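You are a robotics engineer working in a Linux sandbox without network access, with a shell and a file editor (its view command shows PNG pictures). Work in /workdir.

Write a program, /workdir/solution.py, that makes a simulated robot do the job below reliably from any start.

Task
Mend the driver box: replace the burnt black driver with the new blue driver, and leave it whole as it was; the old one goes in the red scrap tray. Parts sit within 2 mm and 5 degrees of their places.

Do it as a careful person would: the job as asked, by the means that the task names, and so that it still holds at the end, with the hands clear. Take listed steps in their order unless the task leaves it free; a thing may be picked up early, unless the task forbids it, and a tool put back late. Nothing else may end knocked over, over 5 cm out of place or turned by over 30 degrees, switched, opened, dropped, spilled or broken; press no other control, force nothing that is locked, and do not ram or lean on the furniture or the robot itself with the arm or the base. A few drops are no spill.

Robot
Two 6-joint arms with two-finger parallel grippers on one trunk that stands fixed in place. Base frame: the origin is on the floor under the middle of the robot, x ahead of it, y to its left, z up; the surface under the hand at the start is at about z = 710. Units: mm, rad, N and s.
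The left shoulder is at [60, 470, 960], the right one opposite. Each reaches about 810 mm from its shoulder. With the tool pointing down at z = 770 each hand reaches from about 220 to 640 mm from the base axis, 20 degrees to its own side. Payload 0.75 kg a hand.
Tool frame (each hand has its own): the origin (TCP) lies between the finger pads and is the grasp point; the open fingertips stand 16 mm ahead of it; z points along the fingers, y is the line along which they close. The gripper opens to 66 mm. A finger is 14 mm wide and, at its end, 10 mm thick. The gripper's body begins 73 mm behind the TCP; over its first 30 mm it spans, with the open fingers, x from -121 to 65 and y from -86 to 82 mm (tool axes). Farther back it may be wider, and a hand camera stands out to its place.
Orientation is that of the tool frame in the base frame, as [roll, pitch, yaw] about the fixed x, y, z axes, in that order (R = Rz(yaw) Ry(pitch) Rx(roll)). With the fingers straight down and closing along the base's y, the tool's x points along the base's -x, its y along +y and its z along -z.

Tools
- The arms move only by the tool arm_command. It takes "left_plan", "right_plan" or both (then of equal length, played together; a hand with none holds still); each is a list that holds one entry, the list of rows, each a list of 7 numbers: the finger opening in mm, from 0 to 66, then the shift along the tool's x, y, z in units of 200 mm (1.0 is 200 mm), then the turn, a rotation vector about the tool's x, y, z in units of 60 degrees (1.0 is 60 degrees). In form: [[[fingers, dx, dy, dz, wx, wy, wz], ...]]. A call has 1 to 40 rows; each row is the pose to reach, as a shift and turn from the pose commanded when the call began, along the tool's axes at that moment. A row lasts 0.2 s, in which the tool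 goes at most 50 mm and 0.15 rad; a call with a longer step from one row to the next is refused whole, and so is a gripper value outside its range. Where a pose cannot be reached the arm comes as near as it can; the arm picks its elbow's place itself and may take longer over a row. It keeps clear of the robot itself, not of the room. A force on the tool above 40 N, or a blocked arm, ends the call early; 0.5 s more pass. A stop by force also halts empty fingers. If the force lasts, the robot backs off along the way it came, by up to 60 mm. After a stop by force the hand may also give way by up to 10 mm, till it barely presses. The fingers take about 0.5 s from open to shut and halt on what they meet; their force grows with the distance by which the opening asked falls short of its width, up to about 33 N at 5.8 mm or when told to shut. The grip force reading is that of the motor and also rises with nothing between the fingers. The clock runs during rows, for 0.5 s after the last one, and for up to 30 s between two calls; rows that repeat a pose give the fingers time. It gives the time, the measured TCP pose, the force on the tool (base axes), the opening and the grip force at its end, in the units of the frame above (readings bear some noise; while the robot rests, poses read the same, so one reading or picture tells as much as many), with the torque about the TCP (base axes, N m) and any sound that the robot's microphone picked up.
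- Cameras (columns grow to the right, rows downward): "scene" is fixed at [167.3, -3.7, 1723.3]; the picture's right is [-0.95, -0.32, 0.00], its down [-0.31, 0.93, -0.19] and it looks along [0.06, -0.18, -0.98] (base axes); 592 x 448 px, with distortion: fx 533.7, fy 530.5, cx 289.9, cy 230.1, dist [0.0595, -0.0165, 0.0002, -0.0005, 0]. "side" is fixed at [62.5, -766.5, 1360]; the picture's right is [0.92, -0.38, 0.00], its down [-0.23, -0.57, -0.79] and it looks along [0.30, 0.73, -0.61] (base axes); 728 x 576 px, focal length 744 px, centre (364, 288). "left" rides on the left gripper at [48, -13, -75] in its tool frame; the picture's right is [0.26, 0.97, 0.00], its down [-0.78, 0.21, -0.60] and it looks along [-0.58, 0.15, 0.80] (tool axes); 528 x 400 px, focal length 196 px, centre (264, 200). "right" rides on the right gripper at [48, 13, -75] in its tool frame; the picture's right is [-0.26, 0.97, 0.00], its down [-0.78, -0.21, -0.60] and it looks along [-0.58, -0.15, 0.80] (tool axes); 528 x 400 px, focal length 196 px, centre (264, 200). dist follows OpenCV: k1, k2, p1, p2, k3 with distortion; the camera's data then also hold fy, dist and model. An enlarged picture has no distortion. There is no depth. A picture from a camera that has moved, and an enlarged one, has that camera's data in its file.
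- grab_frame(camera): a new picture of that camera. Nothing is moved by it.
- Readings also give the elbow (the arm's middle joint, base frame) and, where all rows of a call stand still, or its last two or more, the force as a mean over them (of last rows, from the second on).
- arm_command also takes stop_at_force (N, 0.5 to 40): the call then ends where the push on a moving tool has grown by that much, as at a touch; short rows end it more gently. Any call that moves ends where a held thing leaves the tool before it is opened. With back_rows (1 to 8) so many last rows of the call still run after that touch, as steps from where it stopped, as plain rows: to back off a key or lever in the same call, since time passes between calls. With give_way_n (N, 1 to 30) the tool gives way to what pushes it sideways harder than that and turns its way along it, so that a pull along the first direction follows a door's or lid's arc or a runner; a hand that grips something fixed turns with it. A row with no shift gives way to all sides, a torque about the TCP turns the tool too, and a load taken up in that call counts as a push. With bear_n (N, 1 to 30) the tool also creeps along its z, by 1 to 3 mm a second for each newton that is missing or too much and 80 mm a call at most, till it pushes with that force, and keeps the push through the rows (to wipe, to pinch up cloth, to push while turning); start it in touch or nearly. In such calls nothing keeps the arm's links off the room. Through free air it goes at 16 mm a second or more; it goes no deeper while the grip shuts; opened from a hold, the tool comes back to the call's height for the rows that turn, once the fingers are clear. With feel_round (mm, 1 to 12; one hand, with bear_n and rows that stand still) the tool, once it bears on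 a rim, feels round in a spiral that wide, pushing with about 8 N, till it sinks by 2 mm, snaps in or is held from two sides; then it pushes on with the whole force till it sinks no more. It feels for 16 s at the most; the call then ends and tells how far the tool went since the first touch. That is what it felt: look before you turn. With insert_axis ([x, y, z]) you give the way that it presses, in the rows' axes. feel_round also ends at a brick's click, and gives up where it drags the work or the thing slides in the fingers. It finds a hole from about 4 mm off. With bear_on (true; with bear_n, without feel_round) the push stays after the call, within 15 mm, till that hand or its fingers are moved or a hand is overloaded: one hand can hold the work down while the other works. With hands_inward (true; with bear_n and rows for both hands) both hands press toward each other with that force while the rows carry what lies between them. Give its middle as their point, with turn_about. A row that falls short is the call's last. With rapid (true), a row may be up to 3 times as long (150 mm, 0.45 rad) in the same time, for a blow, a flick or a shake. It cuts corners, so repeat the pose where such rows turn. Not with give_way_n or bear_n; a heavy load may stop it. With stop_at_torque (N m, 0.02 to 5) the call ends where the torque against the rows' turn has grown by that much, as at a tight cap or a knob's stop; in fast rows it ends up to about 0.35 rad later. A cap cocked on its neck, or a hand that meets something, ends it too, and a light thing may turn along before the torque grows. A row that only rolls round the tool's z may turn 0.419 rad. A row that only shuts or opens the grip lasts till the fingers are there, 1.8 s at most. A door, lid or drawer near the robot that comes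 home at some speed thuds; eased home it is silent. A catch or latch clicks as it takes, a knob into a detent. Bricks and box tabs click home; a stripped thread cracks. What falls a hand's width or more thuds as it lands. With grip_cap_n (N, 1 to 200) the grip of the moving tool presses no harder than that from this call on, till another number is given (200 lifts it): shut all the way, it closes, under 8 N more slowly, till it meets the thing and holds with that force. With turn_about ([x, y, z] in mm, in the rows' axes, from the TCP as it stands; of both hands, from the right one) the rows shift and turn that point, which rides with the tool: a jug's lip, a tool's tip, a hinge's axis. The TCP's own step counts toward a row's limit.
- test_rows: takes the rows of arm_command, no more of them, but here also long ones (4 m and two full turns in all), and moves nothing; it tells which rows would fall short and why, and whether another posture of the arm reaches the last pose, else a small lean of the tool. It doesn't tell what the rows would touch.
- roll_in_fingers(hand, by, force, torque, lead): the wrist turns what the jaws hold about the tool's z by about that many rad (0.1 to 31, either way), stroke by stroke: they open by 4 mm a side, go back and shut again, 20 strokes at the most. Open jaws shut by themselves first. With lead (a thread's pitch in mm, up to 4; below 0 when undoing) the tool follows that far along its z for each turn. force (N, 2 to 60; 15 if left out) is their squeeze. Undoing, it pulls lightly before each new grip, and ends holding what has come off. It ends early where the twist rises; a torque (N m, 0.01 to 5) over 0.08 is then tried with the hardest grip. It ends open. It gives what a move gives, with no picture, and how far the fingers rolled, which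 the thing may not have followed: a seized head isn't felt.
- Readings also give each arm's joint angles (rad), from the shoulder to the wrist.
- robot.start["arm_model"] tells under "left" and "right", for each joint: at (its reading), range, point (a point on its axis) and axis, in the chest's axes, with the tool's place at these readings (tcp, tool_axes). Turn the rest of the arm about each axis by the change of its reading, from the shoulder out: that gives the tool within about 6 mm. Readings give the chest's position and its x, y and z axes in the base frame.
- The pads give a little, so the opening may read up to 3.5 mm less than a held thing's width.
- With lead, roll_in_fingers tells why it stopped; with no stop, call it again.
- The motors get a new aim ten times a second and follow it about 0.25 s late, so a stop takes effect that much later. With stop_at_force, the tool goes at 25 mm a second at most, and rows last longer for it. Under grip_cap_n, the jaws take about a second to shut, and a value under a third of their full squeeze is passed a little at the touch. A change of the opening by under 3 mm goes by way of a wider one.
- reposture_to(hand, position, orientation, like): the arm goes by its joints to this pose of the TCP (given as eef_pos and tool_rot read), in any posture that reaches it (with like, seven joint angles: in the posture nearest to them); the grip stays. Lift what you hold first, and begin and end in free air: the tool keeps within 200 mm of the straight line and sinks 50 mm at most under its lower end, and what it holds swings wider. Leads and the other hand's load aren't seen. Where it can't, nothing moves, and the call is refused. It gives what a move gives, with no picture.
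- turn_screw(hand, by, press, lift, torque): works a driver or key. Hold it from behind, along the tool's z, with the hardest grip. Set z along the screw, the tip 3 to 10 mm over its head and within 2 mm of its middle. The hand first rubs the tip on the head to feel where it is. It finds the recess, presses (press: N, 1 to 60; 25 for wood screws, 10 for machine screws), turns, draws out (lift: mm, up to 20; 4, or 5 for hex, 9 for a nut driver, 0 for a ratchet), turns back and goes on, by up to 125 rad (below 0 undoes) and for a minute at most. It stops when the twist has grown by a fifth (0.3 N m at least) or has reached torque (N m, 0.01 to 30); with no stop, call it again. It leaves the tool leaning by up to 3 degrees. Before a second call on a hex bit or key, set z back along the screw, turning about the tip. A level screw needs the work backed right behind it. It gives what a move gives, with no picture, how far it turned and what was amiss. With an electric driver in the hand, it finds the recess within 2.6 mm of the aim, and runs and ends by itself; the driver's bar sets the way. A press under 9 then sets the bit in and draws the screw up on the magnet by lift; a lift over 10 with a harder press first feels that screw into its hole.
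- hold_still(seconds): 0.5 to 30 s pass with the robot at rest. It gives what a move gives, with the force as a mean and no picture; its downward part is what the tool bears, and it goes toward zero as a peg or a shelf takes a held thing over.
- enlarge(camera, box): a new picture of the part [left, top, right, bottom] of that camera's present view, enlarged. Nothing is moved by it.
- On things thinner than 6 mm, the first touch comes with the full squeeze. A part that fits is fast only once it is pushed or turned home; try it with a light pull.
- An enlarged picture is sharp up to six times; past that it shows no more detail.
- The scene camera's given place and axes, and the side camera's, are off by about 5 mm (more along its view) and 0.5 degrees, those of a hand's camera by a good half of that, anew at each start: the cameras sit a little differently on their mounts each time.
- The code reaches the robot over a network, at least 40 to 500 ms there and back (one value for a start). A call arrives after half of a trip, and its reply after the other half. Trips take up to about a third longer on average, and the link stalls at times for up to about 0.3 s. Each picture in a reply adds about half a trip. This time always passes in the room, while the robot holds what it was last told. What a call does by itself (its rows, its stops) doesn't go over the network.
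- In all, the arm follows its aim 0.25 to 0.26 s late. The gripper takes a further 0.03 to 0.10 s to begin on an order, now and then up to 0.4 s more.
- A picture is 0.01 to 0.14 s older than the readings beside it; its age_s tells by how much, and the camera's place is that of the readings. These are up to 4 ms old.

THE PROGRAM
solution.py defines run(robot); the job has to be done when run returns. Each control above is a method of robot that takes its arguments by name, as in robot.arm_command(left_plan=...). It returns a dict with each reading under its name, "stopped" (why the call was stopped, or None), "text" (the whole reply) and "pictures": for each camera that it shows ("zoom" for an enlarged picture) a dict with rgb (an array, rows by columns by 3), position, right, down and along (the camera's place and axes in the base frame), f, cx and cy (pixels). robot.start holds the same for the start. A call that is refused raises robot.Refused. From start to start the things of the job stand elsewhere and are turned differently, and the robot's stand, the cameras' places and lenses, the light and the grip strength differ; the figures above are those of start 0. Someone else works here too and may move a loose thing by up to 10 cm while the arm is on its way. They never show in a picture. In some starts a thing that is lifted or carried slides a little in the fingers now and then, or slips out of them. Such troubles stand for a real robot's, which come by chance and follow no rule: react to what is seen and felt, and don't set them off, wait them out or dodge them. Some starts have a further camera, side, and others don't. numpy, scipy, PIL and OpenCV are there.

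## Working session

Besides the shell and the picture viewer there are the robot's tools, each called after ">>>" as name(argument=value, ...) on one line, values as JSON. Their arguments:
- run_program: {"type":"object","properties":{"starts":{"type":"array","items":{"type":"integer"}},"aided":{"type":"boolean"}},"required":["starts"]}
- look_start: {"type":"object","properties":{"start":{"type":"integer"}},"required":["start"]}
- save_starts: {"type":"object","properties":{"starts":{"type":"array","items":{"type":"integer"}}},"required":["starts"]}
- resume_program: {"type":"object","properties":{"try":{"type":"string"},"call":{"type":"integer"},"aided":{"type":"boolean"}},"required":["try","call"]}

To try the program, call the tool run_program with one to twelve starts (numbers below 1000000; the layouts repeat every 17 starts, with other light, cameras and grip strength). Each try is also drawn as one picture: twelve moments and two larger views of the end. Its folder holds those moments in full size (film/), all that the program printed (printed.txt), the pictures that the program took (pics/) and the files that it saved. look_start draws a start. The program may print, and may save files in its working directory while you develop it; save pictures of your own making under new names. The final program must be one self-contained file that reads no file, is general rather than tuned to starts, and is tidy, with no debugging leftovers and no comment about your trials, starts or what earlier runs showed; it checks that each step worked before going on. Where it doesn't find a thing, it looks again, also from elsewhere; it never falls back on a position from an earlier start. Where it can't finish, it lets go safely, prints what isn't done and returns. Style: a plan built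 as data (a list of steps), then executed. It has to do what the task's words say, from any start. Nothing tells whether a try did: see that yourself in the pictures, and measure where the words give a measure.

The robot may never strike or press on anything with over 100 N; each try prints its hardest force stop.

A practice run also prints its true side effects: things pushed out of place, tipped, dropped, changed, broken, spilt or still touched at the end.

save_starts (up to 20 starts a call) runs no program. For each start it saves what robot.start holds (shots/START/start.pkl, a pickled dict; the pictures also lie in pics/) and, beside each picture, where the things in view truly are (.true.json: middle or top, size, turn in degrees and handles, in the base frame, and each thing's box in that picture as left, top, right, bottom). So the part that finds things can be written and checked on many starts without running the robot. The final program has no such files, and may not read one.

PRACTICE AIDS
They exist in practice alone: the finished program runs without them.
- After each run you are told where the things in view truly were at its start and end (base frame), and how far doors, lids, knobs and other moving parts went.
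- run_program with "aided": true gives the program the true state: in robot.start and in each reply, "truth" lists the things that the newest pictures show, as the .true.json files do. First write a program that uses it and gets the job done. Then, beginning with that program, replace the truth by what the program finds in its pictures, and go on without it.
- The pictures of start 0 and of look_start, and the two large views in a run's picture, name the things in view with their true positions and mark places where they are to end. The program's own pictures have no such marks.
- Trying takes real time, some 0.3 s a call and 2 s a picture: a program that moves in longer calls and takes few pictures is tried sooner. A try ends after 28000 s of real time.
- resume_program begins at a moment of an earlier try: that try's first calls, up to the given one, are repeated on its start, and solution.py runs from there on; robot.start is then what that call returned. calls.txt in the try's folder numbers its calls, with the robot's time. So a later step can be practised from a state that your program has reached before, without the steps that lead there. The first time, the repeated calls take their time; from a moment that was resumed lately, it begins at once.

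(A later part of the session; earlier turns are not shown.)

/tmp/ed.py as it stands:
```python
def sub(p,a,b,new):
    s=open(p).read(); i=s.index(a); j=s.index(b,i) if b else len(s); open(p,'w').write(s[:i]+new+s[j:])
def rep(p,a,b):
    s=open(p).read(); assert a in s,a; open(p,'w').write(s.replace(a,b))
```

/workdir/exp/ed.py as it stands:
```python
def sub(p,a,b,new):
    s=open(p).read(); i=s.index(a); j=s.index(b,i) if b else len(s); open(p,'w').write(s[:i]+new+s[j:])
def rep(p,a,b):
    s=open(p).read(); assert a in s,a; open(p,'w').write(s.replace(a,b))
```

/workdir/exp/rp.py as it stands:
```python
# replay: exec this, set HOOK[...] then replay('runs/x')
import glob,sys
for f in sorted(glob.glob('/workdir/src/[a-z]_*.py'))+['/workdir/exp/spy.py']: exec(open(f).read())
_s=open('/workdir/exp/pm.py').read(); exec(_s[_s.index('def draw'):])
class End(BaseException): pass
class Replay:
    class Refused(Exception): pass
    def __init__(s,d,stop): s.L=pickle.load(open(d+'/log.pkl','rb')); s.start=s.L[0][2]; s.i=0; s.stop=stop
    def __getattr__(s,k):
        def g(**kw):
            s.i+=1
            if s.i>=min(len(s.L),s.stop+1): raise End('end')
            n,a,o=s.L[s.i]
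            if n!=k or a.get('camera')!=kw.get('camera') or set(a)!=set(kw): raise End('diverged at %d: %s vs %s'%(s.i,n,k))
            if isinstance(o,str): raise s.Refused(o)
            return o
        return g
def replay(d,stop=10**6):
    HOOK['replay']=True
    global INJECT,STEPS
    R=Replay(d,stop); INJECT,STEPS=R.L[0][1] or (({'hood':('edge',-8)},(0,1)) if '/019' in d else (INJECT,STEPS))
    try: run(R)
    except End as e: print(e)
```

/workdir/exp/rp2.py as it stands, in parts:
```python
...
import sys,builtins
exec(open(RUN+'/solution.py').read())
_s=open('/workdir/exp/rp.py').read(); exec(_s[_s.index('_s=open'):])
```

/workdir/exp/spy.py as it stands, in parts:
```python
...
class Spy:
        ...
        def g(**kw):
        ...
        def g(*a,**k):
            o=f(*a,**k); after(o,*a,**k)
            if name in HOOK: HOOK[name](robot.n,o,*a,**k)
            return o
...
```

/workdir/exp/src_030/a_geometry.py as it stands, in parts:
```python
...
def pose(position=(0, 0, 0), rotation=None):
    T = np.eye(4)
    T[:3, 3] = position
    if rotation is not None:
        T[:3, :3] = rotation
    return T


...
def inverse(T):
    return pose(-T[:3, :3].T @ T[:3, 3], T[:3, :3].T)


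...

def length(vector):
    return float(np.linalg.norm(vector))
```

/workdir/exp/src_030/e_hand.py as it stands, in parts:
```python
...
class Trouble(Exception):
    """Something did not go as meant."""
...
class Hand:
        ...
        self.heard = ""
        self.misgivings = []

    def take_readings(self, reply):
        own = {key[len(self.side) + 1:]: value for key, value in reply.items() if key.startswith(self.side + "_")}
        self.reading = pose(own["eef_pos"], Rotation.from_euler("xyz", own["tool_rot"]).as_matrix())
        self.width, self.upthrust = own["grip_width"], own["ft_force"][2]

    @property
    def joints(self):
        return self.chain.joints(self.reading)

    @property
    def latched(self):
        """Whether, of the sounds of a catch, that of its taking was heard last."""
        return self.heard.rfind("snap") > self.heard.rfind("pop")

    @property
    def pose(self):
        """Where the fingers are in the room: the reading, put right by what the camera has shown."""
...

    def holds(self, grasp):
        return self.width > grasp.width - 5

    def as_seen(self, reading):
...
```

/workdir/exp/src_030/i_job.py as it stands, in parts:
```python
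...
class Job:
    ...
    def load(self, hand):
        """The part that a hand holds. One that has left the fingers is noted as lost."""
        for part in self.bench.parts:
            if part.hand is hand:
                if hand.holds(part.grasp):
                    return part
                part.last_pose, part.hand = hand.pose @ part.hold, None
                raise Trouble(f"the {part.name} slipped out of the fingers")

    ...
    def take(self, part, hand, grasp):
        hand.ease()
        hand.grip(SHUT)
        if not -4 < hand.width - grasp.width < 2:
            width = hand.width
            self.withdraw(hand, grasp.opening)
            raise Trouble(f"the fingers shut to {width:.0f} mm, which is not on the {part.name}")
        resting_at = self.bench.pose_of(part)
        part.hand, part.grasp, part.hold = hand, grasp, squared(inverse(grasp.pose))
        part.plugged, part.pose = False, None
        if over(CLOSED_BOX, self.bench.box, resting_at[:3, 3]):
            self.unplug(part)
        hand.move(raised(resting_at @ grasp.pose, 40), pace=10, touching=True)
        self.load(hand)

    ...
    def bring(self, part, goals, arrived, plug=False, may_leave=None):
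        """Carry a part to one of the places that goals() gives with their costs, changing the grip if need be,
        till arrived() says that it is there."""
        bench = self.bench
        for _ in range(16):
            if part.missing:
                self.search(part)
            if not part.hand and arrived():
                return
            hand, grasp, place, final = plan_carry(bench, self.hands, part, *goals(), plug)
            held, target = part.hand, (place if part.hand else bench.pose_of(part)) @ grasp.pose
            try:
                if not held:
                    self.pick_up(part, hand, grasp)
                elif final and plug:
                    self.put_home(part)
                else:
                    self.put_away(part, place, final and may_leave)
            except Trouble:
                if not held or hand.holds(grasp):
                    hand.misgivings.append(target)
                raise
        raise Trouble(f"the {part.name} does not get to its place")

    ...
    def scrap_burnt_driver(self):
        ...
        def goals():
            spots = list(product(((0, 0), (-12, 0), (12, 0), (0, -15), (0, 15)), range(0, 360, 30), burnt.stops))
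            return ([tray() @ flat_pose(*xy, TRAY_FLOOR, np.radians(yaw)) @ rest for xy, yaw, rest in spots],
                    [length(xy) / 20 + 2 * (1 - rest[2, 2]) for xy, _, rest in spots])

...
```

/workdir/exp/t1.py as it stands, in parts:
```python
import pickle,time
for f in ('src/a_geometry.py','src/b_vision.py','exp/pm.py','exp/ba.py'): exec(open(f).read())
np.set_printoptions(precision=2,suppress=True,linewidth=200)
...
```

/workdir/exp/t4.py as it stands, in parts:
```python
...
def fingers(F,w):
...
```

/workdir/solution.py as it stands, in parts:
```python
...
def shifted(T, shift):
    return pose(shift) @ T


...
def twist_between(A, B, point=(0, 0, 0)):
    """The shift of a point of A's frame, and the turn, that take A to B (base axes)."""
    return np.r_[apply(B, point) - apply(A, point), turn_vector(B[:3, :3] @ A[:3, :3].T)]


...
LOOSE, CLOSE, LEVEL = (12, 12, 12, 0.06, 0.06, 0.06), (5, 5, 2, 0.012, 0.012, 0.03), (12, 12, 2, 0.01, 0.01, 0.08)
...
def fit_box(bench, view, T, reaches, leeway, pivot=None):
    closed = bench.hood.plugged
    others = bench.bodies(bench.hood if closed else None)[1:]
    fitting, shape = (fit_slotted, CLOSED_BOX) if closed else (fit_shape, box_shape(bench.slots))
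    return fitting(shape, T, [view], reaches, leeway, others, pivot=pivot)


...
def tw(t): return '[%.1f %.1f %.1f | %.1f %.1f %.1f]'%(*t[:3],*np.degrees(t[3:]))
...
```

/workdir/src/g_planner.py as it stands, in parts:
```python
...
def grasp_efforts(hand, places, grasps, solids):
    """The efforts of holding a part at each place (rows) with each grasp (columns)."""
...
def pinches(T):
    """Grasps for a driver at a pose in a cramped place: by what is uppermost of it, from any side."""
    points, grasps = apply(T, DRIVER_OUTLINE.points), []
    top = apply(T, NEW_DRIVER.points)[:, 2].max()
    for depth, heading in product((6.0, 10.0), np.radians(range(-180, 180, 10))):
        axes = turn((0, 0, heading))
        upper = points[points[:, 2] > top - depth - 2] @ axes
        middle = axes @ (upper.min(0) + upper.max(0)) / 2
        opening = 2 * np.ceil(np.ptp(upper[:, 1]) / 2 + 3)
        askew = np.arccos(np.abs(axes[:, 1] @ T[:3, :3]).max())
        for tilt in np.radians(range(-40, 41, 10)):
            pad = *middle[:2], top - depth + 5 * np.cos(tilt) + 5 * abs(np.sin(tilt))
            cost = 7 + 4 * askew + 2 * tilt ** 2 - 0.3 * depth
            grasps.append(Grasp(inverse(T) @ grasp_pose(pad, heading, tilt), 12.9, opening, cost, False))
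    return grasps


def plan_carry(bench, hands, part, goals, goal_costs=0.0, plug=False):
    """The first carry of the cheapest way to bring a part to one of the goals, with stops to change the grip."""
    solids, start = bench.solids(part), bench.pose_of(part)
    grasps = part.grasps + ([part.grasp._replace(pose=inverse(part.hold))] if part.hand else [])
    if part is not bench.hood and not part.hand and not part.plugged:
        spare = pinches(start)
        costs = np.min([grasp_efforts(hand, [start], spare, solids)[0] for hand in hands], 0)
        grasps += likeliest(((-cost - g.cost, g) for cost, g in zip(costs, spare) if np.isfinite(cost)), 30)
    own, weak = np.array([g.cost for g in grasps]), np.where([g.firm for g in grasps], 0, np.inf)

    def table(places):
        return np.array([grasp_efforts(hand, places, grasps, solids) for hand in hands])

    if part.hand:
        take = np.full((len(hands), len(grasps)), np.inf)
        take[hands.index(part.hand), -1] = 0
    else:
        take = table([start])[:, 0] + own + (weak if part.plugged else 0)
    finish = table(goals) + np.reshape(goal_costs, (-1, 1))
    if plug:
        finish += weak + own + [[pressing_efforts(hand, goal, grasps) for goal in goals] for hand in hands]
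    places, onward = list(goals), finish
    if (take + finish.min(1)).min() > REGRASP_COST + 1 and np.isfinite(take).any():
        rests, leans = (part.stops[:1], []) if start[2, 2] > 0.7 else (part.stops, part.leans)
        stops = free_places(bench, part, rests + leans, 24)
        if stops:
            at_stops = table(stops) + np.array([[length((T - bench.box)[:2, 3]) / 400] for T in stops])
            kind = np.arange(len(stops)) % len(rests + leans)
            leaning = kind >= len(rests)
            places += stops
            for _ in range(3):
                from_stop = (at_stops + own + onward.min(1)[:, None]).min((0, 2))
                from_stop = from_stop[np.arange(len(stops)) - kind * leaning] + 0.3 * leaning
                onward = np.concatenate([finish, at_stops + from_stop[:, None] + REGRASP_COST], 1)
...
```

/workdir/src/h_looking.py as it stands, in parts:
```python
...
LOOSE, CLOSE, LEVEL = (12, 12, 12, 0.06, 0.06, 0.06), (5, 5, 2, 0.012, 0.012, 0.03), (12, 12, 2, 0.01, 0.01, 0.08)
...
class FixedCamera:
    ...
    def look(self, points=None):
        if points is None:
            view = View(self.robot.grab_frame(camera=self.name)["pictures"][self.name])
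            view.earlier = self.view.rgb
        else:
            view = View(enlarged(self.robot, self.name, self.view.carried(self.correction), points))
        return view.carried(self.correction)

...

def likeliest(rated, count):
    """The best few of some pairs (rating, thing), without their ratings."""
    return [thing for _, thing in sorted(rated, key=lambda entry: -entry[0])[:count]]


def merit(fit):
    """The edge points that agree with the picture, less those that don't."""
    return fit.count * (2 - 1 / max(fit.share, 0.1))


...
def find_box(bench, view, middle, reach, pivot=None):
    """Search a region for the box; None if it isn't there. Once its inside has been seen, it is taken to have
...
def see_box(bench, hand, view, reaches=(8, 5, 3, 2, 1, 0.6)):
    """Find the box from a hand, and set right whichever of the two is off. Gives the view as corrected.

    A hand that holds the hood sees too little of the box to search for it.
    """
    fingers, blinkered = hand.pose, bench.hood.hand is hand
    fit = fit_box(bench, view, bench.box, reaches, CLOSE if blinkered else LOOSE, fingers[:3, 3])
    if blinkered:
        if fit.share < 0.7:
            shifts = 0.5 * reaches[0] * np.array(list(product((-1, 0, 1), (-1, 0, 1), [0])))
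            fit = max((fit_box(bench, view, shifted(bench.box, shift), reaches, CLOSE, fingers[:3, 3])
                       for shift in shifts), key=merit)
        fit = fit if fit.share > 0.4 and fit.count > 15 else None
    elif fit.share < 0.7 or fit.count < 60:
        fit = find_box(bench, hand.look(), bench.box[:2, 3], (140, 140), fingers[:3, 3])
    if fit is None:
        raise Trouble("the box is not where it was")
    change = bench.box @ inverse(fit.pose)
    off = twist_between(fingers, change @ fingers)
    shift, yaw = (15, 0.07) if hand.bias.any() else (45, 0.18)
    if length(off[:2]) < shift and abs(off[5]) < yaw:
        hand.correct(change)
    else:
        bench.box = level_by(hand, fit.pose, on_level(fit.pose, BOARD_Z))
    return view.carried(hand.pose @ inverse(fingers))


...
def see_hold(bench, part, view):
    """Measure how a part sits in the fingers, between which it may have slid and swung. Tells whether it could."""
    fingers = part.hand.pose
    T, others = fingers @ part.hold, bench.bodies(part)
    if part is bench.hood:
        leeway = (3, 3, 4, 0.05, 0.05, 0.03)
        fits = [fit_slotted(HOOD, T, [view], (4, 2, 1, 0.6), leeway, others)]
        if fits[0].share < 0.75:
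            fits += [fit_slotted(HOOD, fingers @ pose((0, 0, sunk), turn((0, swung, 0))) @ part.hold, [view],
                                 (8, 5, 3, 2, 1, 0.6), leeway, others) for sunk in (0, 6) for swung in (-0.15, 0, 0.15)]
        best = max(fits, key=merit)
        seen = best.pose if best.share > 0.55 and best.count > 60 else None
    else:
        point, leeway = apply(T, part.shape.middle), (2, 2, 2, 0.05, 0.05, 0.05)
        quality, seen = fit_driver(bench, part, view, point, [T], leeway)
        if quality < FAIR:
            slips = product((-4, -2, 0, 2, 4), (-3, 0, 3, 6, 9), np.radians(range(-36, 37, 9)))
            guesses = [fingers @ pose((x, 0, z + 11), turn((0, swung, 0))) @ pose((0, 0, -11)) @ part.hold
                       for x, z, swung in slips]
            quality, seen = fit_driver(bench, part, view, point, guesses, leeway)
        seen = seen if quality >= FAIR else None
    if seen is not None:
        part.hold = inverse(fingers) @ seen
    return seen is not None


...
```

```bash
cd /workdir && python - <<'E'
exec(open('exp/ed.py').read())
p='src/g_planner.py'
rep(p,"cost = 7 + 4 * askew + 2 * tilt ** 2 - 0.3 * depth","cost = 10 + 4 * askew + 2 * tilt ** 2 - 0.3 * depth")
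rep(p,'''        opening = 2 * np.ceil(np.ptp(upper[:, 1]) / 2 + 3)
''','''        width = 2 * np.ceil(np.ptp(upper[:, 1]) / 2)
''')
rep(p,"tilt), 12.9, opening, cost, False))","tilt), width, width + 6, cost, False))")
rep(p,'''    grasps = part.grasps + ([part.grasp._replace(pose=inverse(part.hold))] if part.hand else [])
    if part is not bench.hood and not part.hand and not part.plugged:
        spare = pinches(start)
        costs = np.min([grasp_efforts(hand, [start], spare, solids)[0] for hand in hands], 0)
        grasps += likeliest(((-cost - g.cost, g) for cost, g in zip(costs, spare) if np.isfinite(cost)), 30)
''','''    grasps = list(part.grasps)
    if part.hand:
        grasps.append(part.grasp._replace(pose=inverse(part.hold)))
    elif part is not bench.hood and not part.plugged:
        further = pinches(start)
        costs = np.min([grasp_efforts(hand, [start], further, solids)[0] for hand in hands], 0)
        grasps += likeliest(((-cost - g.cost, g) for cost, g in zip(costs, further) if np.isfinite(cost)), 30)
''')
rep(p,'''        rests, leans = (part.stops[:1], []) if start[2, 2] > 0.7 else (part.stops, part.leans)
''','''        rests, leans = (part.stops[:1], []) if start[2, 2] > 0.7 else (part.stops, part.leans)
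        rests = rests + [rest for rest in part.rests[len(part.stops):] if rest[2, :3] @ start[2, :3] > 0.95]
''')
p='src/h_looking.py'
sub(p,"def likeliest","def merit","")
rep('src/a_geometry.py',"def length(vector):\n    return float(np.linalg.norm(vector))\n",'''def length(vector):
    return float(np.linalg.norm(vector))


def likeliest(rated, count):
    """The best few of some pairs (rating, thing), without their ratings."""
    return [thing for _, thing in sorted(rated, key=lambda entry: -entry[0])[:count]]
''')
rep(p,'''pose((0, 0, -11)) @ part.hold
                       for x, z, swung in slips]''','''pose((0, 0, -11)) @ hold
                       for x, z, swung in slips for hold in (part.hold, inverse(part.grasp.pose))]''')
rep('src/e_hand.py','''    def holds(self, grasp):
        return self.width > grasp.width - 5
''','''    @property
    def empty(self):
        return self.width < 6
''')
p='src/i_job.py'
rep(p,"if hand.holds(part.grasp):","if not hand.empty:")
rep(p,"if not held or hand.holds(grasp):","if not (held and hand.empty):")
rep(p,"if not -4 < hand.width - grasp.width < 2:","if not (grasp.width - 4 if grasp.firm else 8) < hand.width < grasp.width + 2:")
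rep(p,"range(0, 360, 30), burnt.stops))","range(0, 360, 30), burnt.rests))")
E
grep -n "holds(" src/*.py exp/spy.py; grep -n -B24 -m1 "trouble: the box is not" runs/033_start156/trace.txt | cut -c1-170
```

```text
267-  144 395.2 carry new driver left grasp (0 0 31 y-0 t175) firm True to (303 26 755 y1 t0) True
268-  145 400.4 move l 12 (339 225 801 y60 t175) miss [-2.4 1.5 -0.4 | 0.3 0.2 0.1] w 24.0 Fz 1.5
269-  146 400.4 driver fit 2 1.48 (344 224 715 y61 t1)
270-  146 400.4 bias left [5.0 4.3 -6.5 | -1.3 -0.3 0.4]
271-  146 400.4 loose new driver left True (343 223 710 y61 t0) [([335.0, 211.0, 722.0], 60.0, 0)]
272-  147 402.8 move l 1 (343 223 765 y61 t175) miss [-0.2 -0.0 0.6 | 0.0 -0.1 0.1] w 24.0 Fz 1.8
273-  148 402.8 driver fit 2 1.48 (342 223 710 y61 t0)
274-  148 402.8 bias left [5.0 4.3 -6.8 | -1.7 -0.1 0.4]
275-  148 402.8 loose new driver left True (342 223 710 y61 t0) [([335.0, 211.0, 722.0], 60.0, 0)]
276-  149 405.9 move l 1 (342 223 741 y61 t175) miss [0.9 -0.8 -0.1 | -0.3 0.1 -0.1] w 24.0 Fz 1.1
277-  150 406.9 move l 1 (343 222 741 y61 t175) miss [0.3 -0.7 0.4 | -0.1 0.1 -0.1] w 24.0 Fz -0.4
278-  152 410.1 move l 1 (342 223 781 y61 t175) miss [2.1 -1.9 4.3 | -0.6 -0.1 -0.2] w 11.9 Fz -3.2
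279-  153 410.1 driver fit 1 1.63 (343 222 756 y61 t1)
280-  153 410.1 hold True [0.7 0.2 1.3 | 1.0 -0.1 0.1]
281-  153 410.1 carry new driver left grasp (-1 0 30 y-0 t175) firm True to (303 26 755 y1 t0) True
282-  154 414.4 move l 11 (303 27 825 y1 t175) miss [0.3 3.7 -2.7 | 0.8 0.5 0.3] w 11.8 Fz 1.4
283-  155 414.4 driver fit 1 1.36 (303 32 793 y1 t1)
284-  155 414.4 hold True [0.8 0.1 2.2 | 0.6 0.6 -0.1]
285-  155 414.4 box fit 0.19 147 [-2.5 4.3 1.8 | 0.6 -0.7 -0.2]
286-  156 414.4 pattern BOX_PATTERN [('0.29', '(381 51 752 y1 t0)'), ('0.21', '(297 45 752 y7 t0)'), ('0.21', '(321 -39 752 y-35 t0)')]
287-  156 414.4 box fit 0.15 47 [-5.9 -6.1 2.2 | 5.4 -1.7 0.7]
288-  156 414.4 box fit 0.27 148 [4.4 4.1 0.1 | 0.0 -1.1 -6.2]
289-  156 414.4 box fit 0.11 55 [-4.1 1.9 14.9 | 4.0 -4.0 -2.1]
290-  156 414.4 box fit 0.27 151 [-1.6 4.0 0.1 | 0.0 -1.0 -0.2]
291:trouble: the box is not where it was
```

```bash
cd /workdir && cat > exp/t56.py <<'E'
# old solution replay: try multi-starts where see_box's first fit failed
import sys,glob
d=sys.argv[1]
src=open(d+'/solution.py').read(); exec(src)
_s=open('/workdir/exp/rp.py').read(); exec(_s[_s.index('_s=open'):])
def print(*a,**k): pass
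busy=[]; ims=[]
def hk(n,o,b,v,T,reaches,leeway,pivot=None):
    if busy or pivot is None or o.share>.7 or len(reaches)>6 or b.hood.hand: return
    busy.append(1); builtins.print(n,'failed %.2f'%o.share,reaches)
    for R in (8,5,3,2,1,.6),(16,12,8,5,3,2,1):
      for s in product((0,-8,8),(0,-8,8),[0]):
        f=fit_box(b,v,shifted(T,s),R,LOOSE,pivot); builtins.print('  ',R[0],s,'%.2f %d'%(f.share,f.count),tw(twist_between(T,f.pose)))
    busy.clear()
HOOK['fit_box']=hk
replay(d,int(sys.argv[2]))
E
python exp/t56.py runs/033_start156 156 2>&1 | tail -22; grep -A3 -E "^ +1[5-9][0-9] .*(hold|trouble)" runs/033_start156/trace.txt | grep -E "box fit|offset|bias" | head
```

```text
   16 (8, 0, 0) 0.46 92 [3.3 -10.8 0.6 | -2.7 -0.3 -0.6]
   16 (8, -8, 0) 0.47 87 [3.3 -11.1 1.1 | -2.1 -0.3 -0.3]
   16 (8, 8, 0) 0.28 50 [10.9 -2.6 -23.4 | -2.3 0.0 -0.9]
155 failed 0.19 (5, 3, 2, 1, 0.6)
   8 (0, 0, 0) 0.20 154 [-2.4 4.5 1.6 | 0.3 -0.7 -0.2]
   8 (0, -8, 0) 0.16 120 [-1.3 -6.9 2.8 | -1.2 7.2 -0.4]
   8 (0, 8, 0) 0.20 153 [-2.4 4.5 1.6 | 0.3 -0.7 -0.2]
   8 (-8, 0, 0) 0.18 124 [-5.9 2.7 -5.8 | -2.7 -2.0 0.5]
   8 (-8, -8, 0) 0.13 97 [-7.2 -8.0 -3.8 | -5.5 2.7 -0.5]
   8 (-8, 8, 0) 0.23 170 [-2.5 5.6 2.4 | -0.3 -0.6 -0.3]
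   8 (8, 0, 0) 0.81 657 [14.4 4.6 0.6 | -0.2 -0.6 -0.2]
   8 (8, -8, 0) 0.14 111 [10.5 -12.0 -8.8 | -3.3 -7.7 -0.1]
   8 (8, 8, 0) 0.81 658 [14.4 4.6 0.6 | -0.2 -0.6 -0.2]
   16 (0, 0, 0) 0.19 148 [-2.4 4.5 1.7 | 0.3 -0.6 -0.2]
   16 (0, -8, 0) 0.20 151 [-2.4 4.6 1.8 | 0.3 -0.6 -0.2]
   16 (0, 8, 0) 0.19 143 [-2.4 4.5 1.6 | 0.3 -0.6 -0.2]
   16 (-8, 0, 0) 0.19 148 [-2.4 4.6 1.8 | 0.3 -0.6 -0.2]
   16 (-8, -8, 0) 0.19 143 [-2.4 4.5 1.7 | 0.3 -0.6 -0.2]
   16 (-8, 8, 0) 0.18 142 [-2.4 4.6 1.7 | 0.2 -0.6 -0.2]
   16 (8, 0, 0) 0.78 634 [14.4 4.6 0.6 | -0.3 -0.6 -0.2]
   16 (8, -8, 0) 0.78 632 [14.4 4.6 0.6 | -0.3 -0.6 -0.2]
   16 (8, 8, 0) 0.78 634 [14.4 4.6 0.6 | -0.3 -0.6 -0.2]
  155 414.4 box fit 0.19 147 [-2.5 4.3 1.8 | 0.6 -0.7 -0.2]
  156 414.4 box fit 0.15 47 [-5.9 -6.1 2.2 | 5.4 -1.7 0.7]
  166 448.9 box fit 0.20 148 [-2.8 4.8 1.4 | 0.0 -0.6 -0.2]
  167 448.9 box fit 0.22 74 [3.6 -5.6 0.7 | 4.5 -0.2 -0.4]
  195 520.7 box fit 0.81 726 [4.7 2.4 1.5 | 1.3 -0.2 -0.2]
  195 520.7 bias left [0.5 3.5 -6.6 | -1.9 0.3 0.6]
  195 520.7 offset [-4.4 -1.9 37.7 | -1.3 -1.0 0.3]
  197 523.3 box fit 0.83 733 [-0.1 -0.4 0.0 | 0.0 0.1 -0.0]
  197 523.3 bias left [0.6 3.9 -6.6 | -1.9 0.2 0.6]
  197 523.3 offset [-0.8 -0.1 16.8 | 0.2 -0.1 0.0]
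```

```bash
cd /workdir && python - <<'E'
exec(open('exp/ed.py').read())
p='src/h_looking.py'
sub(p,"    fingers, blinkered = hand.pose, bench.hood.hand is hand","    if fit is None:\n        raise Trouble(\"the box is not where",'''    fingers, blinkered = hand.pose, bench.hood.hand is hand
    leeway, steps = (CLOSE, (-0.5, 0, 0.5)) if blinkered else (LOOSE, (-3, -1.5, 0, 1.5, 3))
    fit = fit_box(bench, view, bench.box, reaches, leeway, fingers[:3, 3])
    if fit.share < 0.7:
        starts = [shifted(bench.box, reaches[0] * np.array(step)) for step in product(steps, steps, [0])]
        fit = max((fit_box(bench, view, T, reaches, leeway, fingers[:3, 3]) for T in starts), key=merit)
    if blinkered:
        fit = fit if fit.share > 0.4 and fit.count > 15 else None
    elif fit.share < 0.7 or fit.count < 60:
        fit = find_box(bench, hand.look(), bench.box[:2, 3], (140, 140), fingers[:3, 3])
''')
E
cat > exp/t57.py <<'E'
import glob,re
rows=[]
for f in sorted(glob.glob('runs/02[6-9]_*/trace.txt')+glob.glob('runs/03[013]_*/trace.txt')):
    L=open(f).read().splitlines()
    for a,b in zip(L,L[1:]):
        if 'box fit' in a and ' bias ' in b:
            v=[float(x) for x in re.findall(r'-?\d+\.?\d*',a)]
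            if v[0]>24: rows.append((round((v[4]**2+v[5]**2)**.5,1),v[2],v[3],f[5:17],v[0]))
print(len(rows),*sorted(rows)[-12:],sep='\n'); print(sorted((r[1],r[2],r[3],r[4]) for r in rows)[:14])
E
python exp/t57.py; (python exp/t12.py 1 6 7 8 > /tmp/a.txt & python exp/t12.py 0 9 13 14 > /tmp/b.txt; wait); grep -v hood /tmp/a.txt /tmp/b.txt -h | cut -c1-150
```

```text
797
(12.1, 0.48, 97.0, '031_start162', 74.0)
(12.2, 0.72, 198.0, '033_start165', 241.0)
(12.4, 0.86, 274.0, '031_start162', 316.0)
(12.5, 0.3, 63.0, '031_start153', 152.0)
(12.5, 0.92, 157.0, '031_start158', 214.0)
(13.0, 0.91, 175.0, '033_start165', 111.0)
(13.3, 0.78, 147.0, '031_start158', 210.0)
(13.5, 0.93, 186.0, '033_start156', 116.0)
(14.6, 0.84, 153.0, '030_start206', 77.0)
(15.3, 0.79, 156.0, '031_start155', 84.0)
(16.0, 0.88, 465.0, '029_start145', 45.0)
(16.6, 0.8, 152.0, '026_start123', 100.0)
[(0.14, 27.0, '031_start155', 88.0), (0.27, 48.0, '030_start203', 113.0), (0.3, 63.0, '031_start153', 152.0), (0.33, 80.0, '029_start145', 42.0), (0.37, 69.0, '031_start162', 254.0), (0.39, 141.0, '030_start207', 46.0), (0.41, 95.0, '030_start205', 41.0), (0.48, 97.0, '031_start162', 74.0), (0.49, 53.0, '029_start151', 43.0), (0.54, 166.0, '026_start120', 41.0), (0.55, 157.0, '033_start156', 42.0), (0.62, 190.0, '031_start160', 41.0), (0.63, 79.0, '030_start210', 161.0), (0.63, 80.0, '030_start204', 103.0)]
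start 1 False
    burnt r head -180 tilt   5 firm 1 -> [ 417. -245.] yaw    0 up 1.0 final 1 | dip margins 0.35 0.63 w13 tilts 5 5 strain 0.04 0.23
    new d r head    0 tilt  20 firm 1 -> [360. -70.] yaw  150 up 1.0 final 0 | dip margins 0.09 0.38 w13 tilts 20 20 strain 0.75 0.00
    new d r head -180 tilt   5 firm 1 -> [455. -79.] yaw    0 up 1.0 final 1 | dip margins 0.39 0.35 w13 tilts 5 5 strain 0.00 0.04
    7.6s
start 6 False
    burnt r head -180 tilt  30 firm 1 -> [ 393. -175.] yaw  -30 up 1.0 final 1 | dip margins 0.18 0.52 w13 tilts 30 30 strain 0.57 0.00
    new d l head  -90 tilt -100 firm 0 -> [535. 163.] yaw  180 up -0.2 final 0 | dip margins 0.26 0.18 w24 tilts -0 -0 strain 0.00 0.39
    new d l head  -90 tilt -60 firm 0 -> [535. 178.] yaw    0 up 1.0 final 0 | dip margins 0.25 0.25 w24 tilts 40 -45 strain 0.22 0.40
    new d l head -180 tilt  15 firm 1 -> [455.  21.] yaw    0 up 1.0 final 1 | dip margins 0.35 0.25 w13 tilts 15 15 strain 0.00 0.43
    27.8s
start 7 True
    burnt r head    0 tilt   5 firm 1 -> [ 355. -245.] yaw    0 up 1.0 final 1 | dip margins 0.37 0.66 w13 tilts 5 5 strain 0.00 0.00
    new d r head  -90 tilt  -5 firm 0 -> [290. -70.] yaw  180 up 1.0 final 0 | dip margins 0.09 0.53 w14 tilts -5 -5 strain 0.81 0.00
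    new d r head -180 tilt   0 firm 1 -> [405. -79.] yaw    0 up 1.0 final 1 | dip margins 0.49 0.43 w13 tilts 0 0 strain 0.00 0.00
    6.4s
start 8 True
    burnt r head -180 tilt   5 firm 1 -> [ 417. -245.] yaw    0 up 1.0 final 1 | dip margins 0.35 0.63 w13 tilts 5 5 strain 0.04 0.23
    new d r head -180 tilt  25 firm 1 -> [455. -79.] yaw    0 up 1.0 final 1 | dip margins 0.11 0.46 w13 tilts 25 25 strain 0.65 0.00
    3.6s
start 0 True
    burnt r head    0 tilt  10 firm 1 -> [ 267. -245.] yaw    0 up 1.0 final 1 | dip margins 0.53 0.76 w13 tilts 10 10 strain 0.00 0.12
    new d r head    0 tilt -25 firm 1 -> [305. -79.] yaw    0 up 1.0 final 1 | dip margins 0.13 0.65 w13 tilts -25 -25 strain 0.59 0.00
    3.1s
start 9 True
    burnt r head -180 tilt   5 firm 1 -> [ 417. -245.] yaw    0 up 1.0 final 1 | dip margins 0.35 0.63 w13 tilts 5 5 strain 0.04 0.23
    new d l head    0 tilt -10 firm 1 -> [360.   0.] yaw    0 up 1.0 final 0 | dip margins 0.29 0.26 w13 tilts -10 -10 strain 0.00 0.03
    new d r head -180 tilt   5 firm 1 -> [455. -79.] yaw    0 up 1.0 final 1 | dip margins 0.25 0.35 w13 tilts 5 5 strain 0.14 0.04
    6.9s
start 13 False
    burnt r head    0 tilt   0 firm 1 -> [ 417. -295.] yaw    0 up 1.0 final 1 | dip margins 0.41 0.64 w13 tilts 0 0 strain 0.00 0.07
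    new d l head -180 tilt -30 firm 1 -> [360. -70.] yaw  150 up 1.0 final 0 | dip margins 0.05 0.25 w13 tilts -30 -30 strain 0.91 0.19
    new d r head    0 tilt   0 firm 1 -> [ 455. -129.] yaw    0 up 1.0 final 1 | dip margins 0.40 0.41 w13 tilts 0 0 strain 0.00 0.00
    8.0s
start 14 True
    burnt r head    0 tilt   5 firm 1 -> [ 355. -245.] yaw    0 up 1.0 final 1 | dip margins 0.36 0.66 w13 tilts 5 5 strain 0.00 0.00
    new d l head    0 tilt  -5 firm 1 -> [290. -35.] yaw  -30 up 1.0 final 0 | dip margins 0.37 0.26 w13 tilts -5 -5 strain 0.00 0.08
    new d r head    0 tilt   0 firm 1 -> [405. -79.] yaw    0 up 1.0 final 1 | dip margins 0.42 0.41 w13 tilts 0 0 strain 0.00 0.00
    5.8s<string>:107: RuntimeWarning: invalid value encountered in arccos
```

```bash
cd /workdir; cat mk.sh; ls; ls runs | tail -20; wc -l src/*
```

```text
#!/bin/bash
# usage: mk.sh ['dev settings']  -> dev build (Spy + prints);  mk.sh clean -> final build
cd /workdir
if [ "$1" = clean ]; then cat src/[a-z]_*.py > solution.py; else cat src/[a-z]_*.py exp/spy.py > solution.py; echo "$1" >> solution.py; fi
python -m py_compile solution.py && (python -m pyflakes solution.py 2>/dev/null | head); wc -l solution.py
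__pycache__
brief.sh
exp
heard.sh
mk.sh
mont.py
pics
runs
shots
show.sh
solution.py
src
start0
032_start170
032_start171
032_start172
032_start173
032_start174
032_start175
032_start177
032_start178
032_start180
032_start182
032_start184
032_start186
033_start155
033_start156
033_start158
033_start160
033_start165
033_start171
033_start173
033_start180
    92 src/a_geometry.py
   428 src/b_vision.py
   150 src/c_models.py
    61 src/d_kinematics.py
   213 src/e_hand.py
   147 src/f_bench.py
   218 src/g_planner.py
   310 src/h_looking.py
   428 src/i_job.py
  2047 total
```

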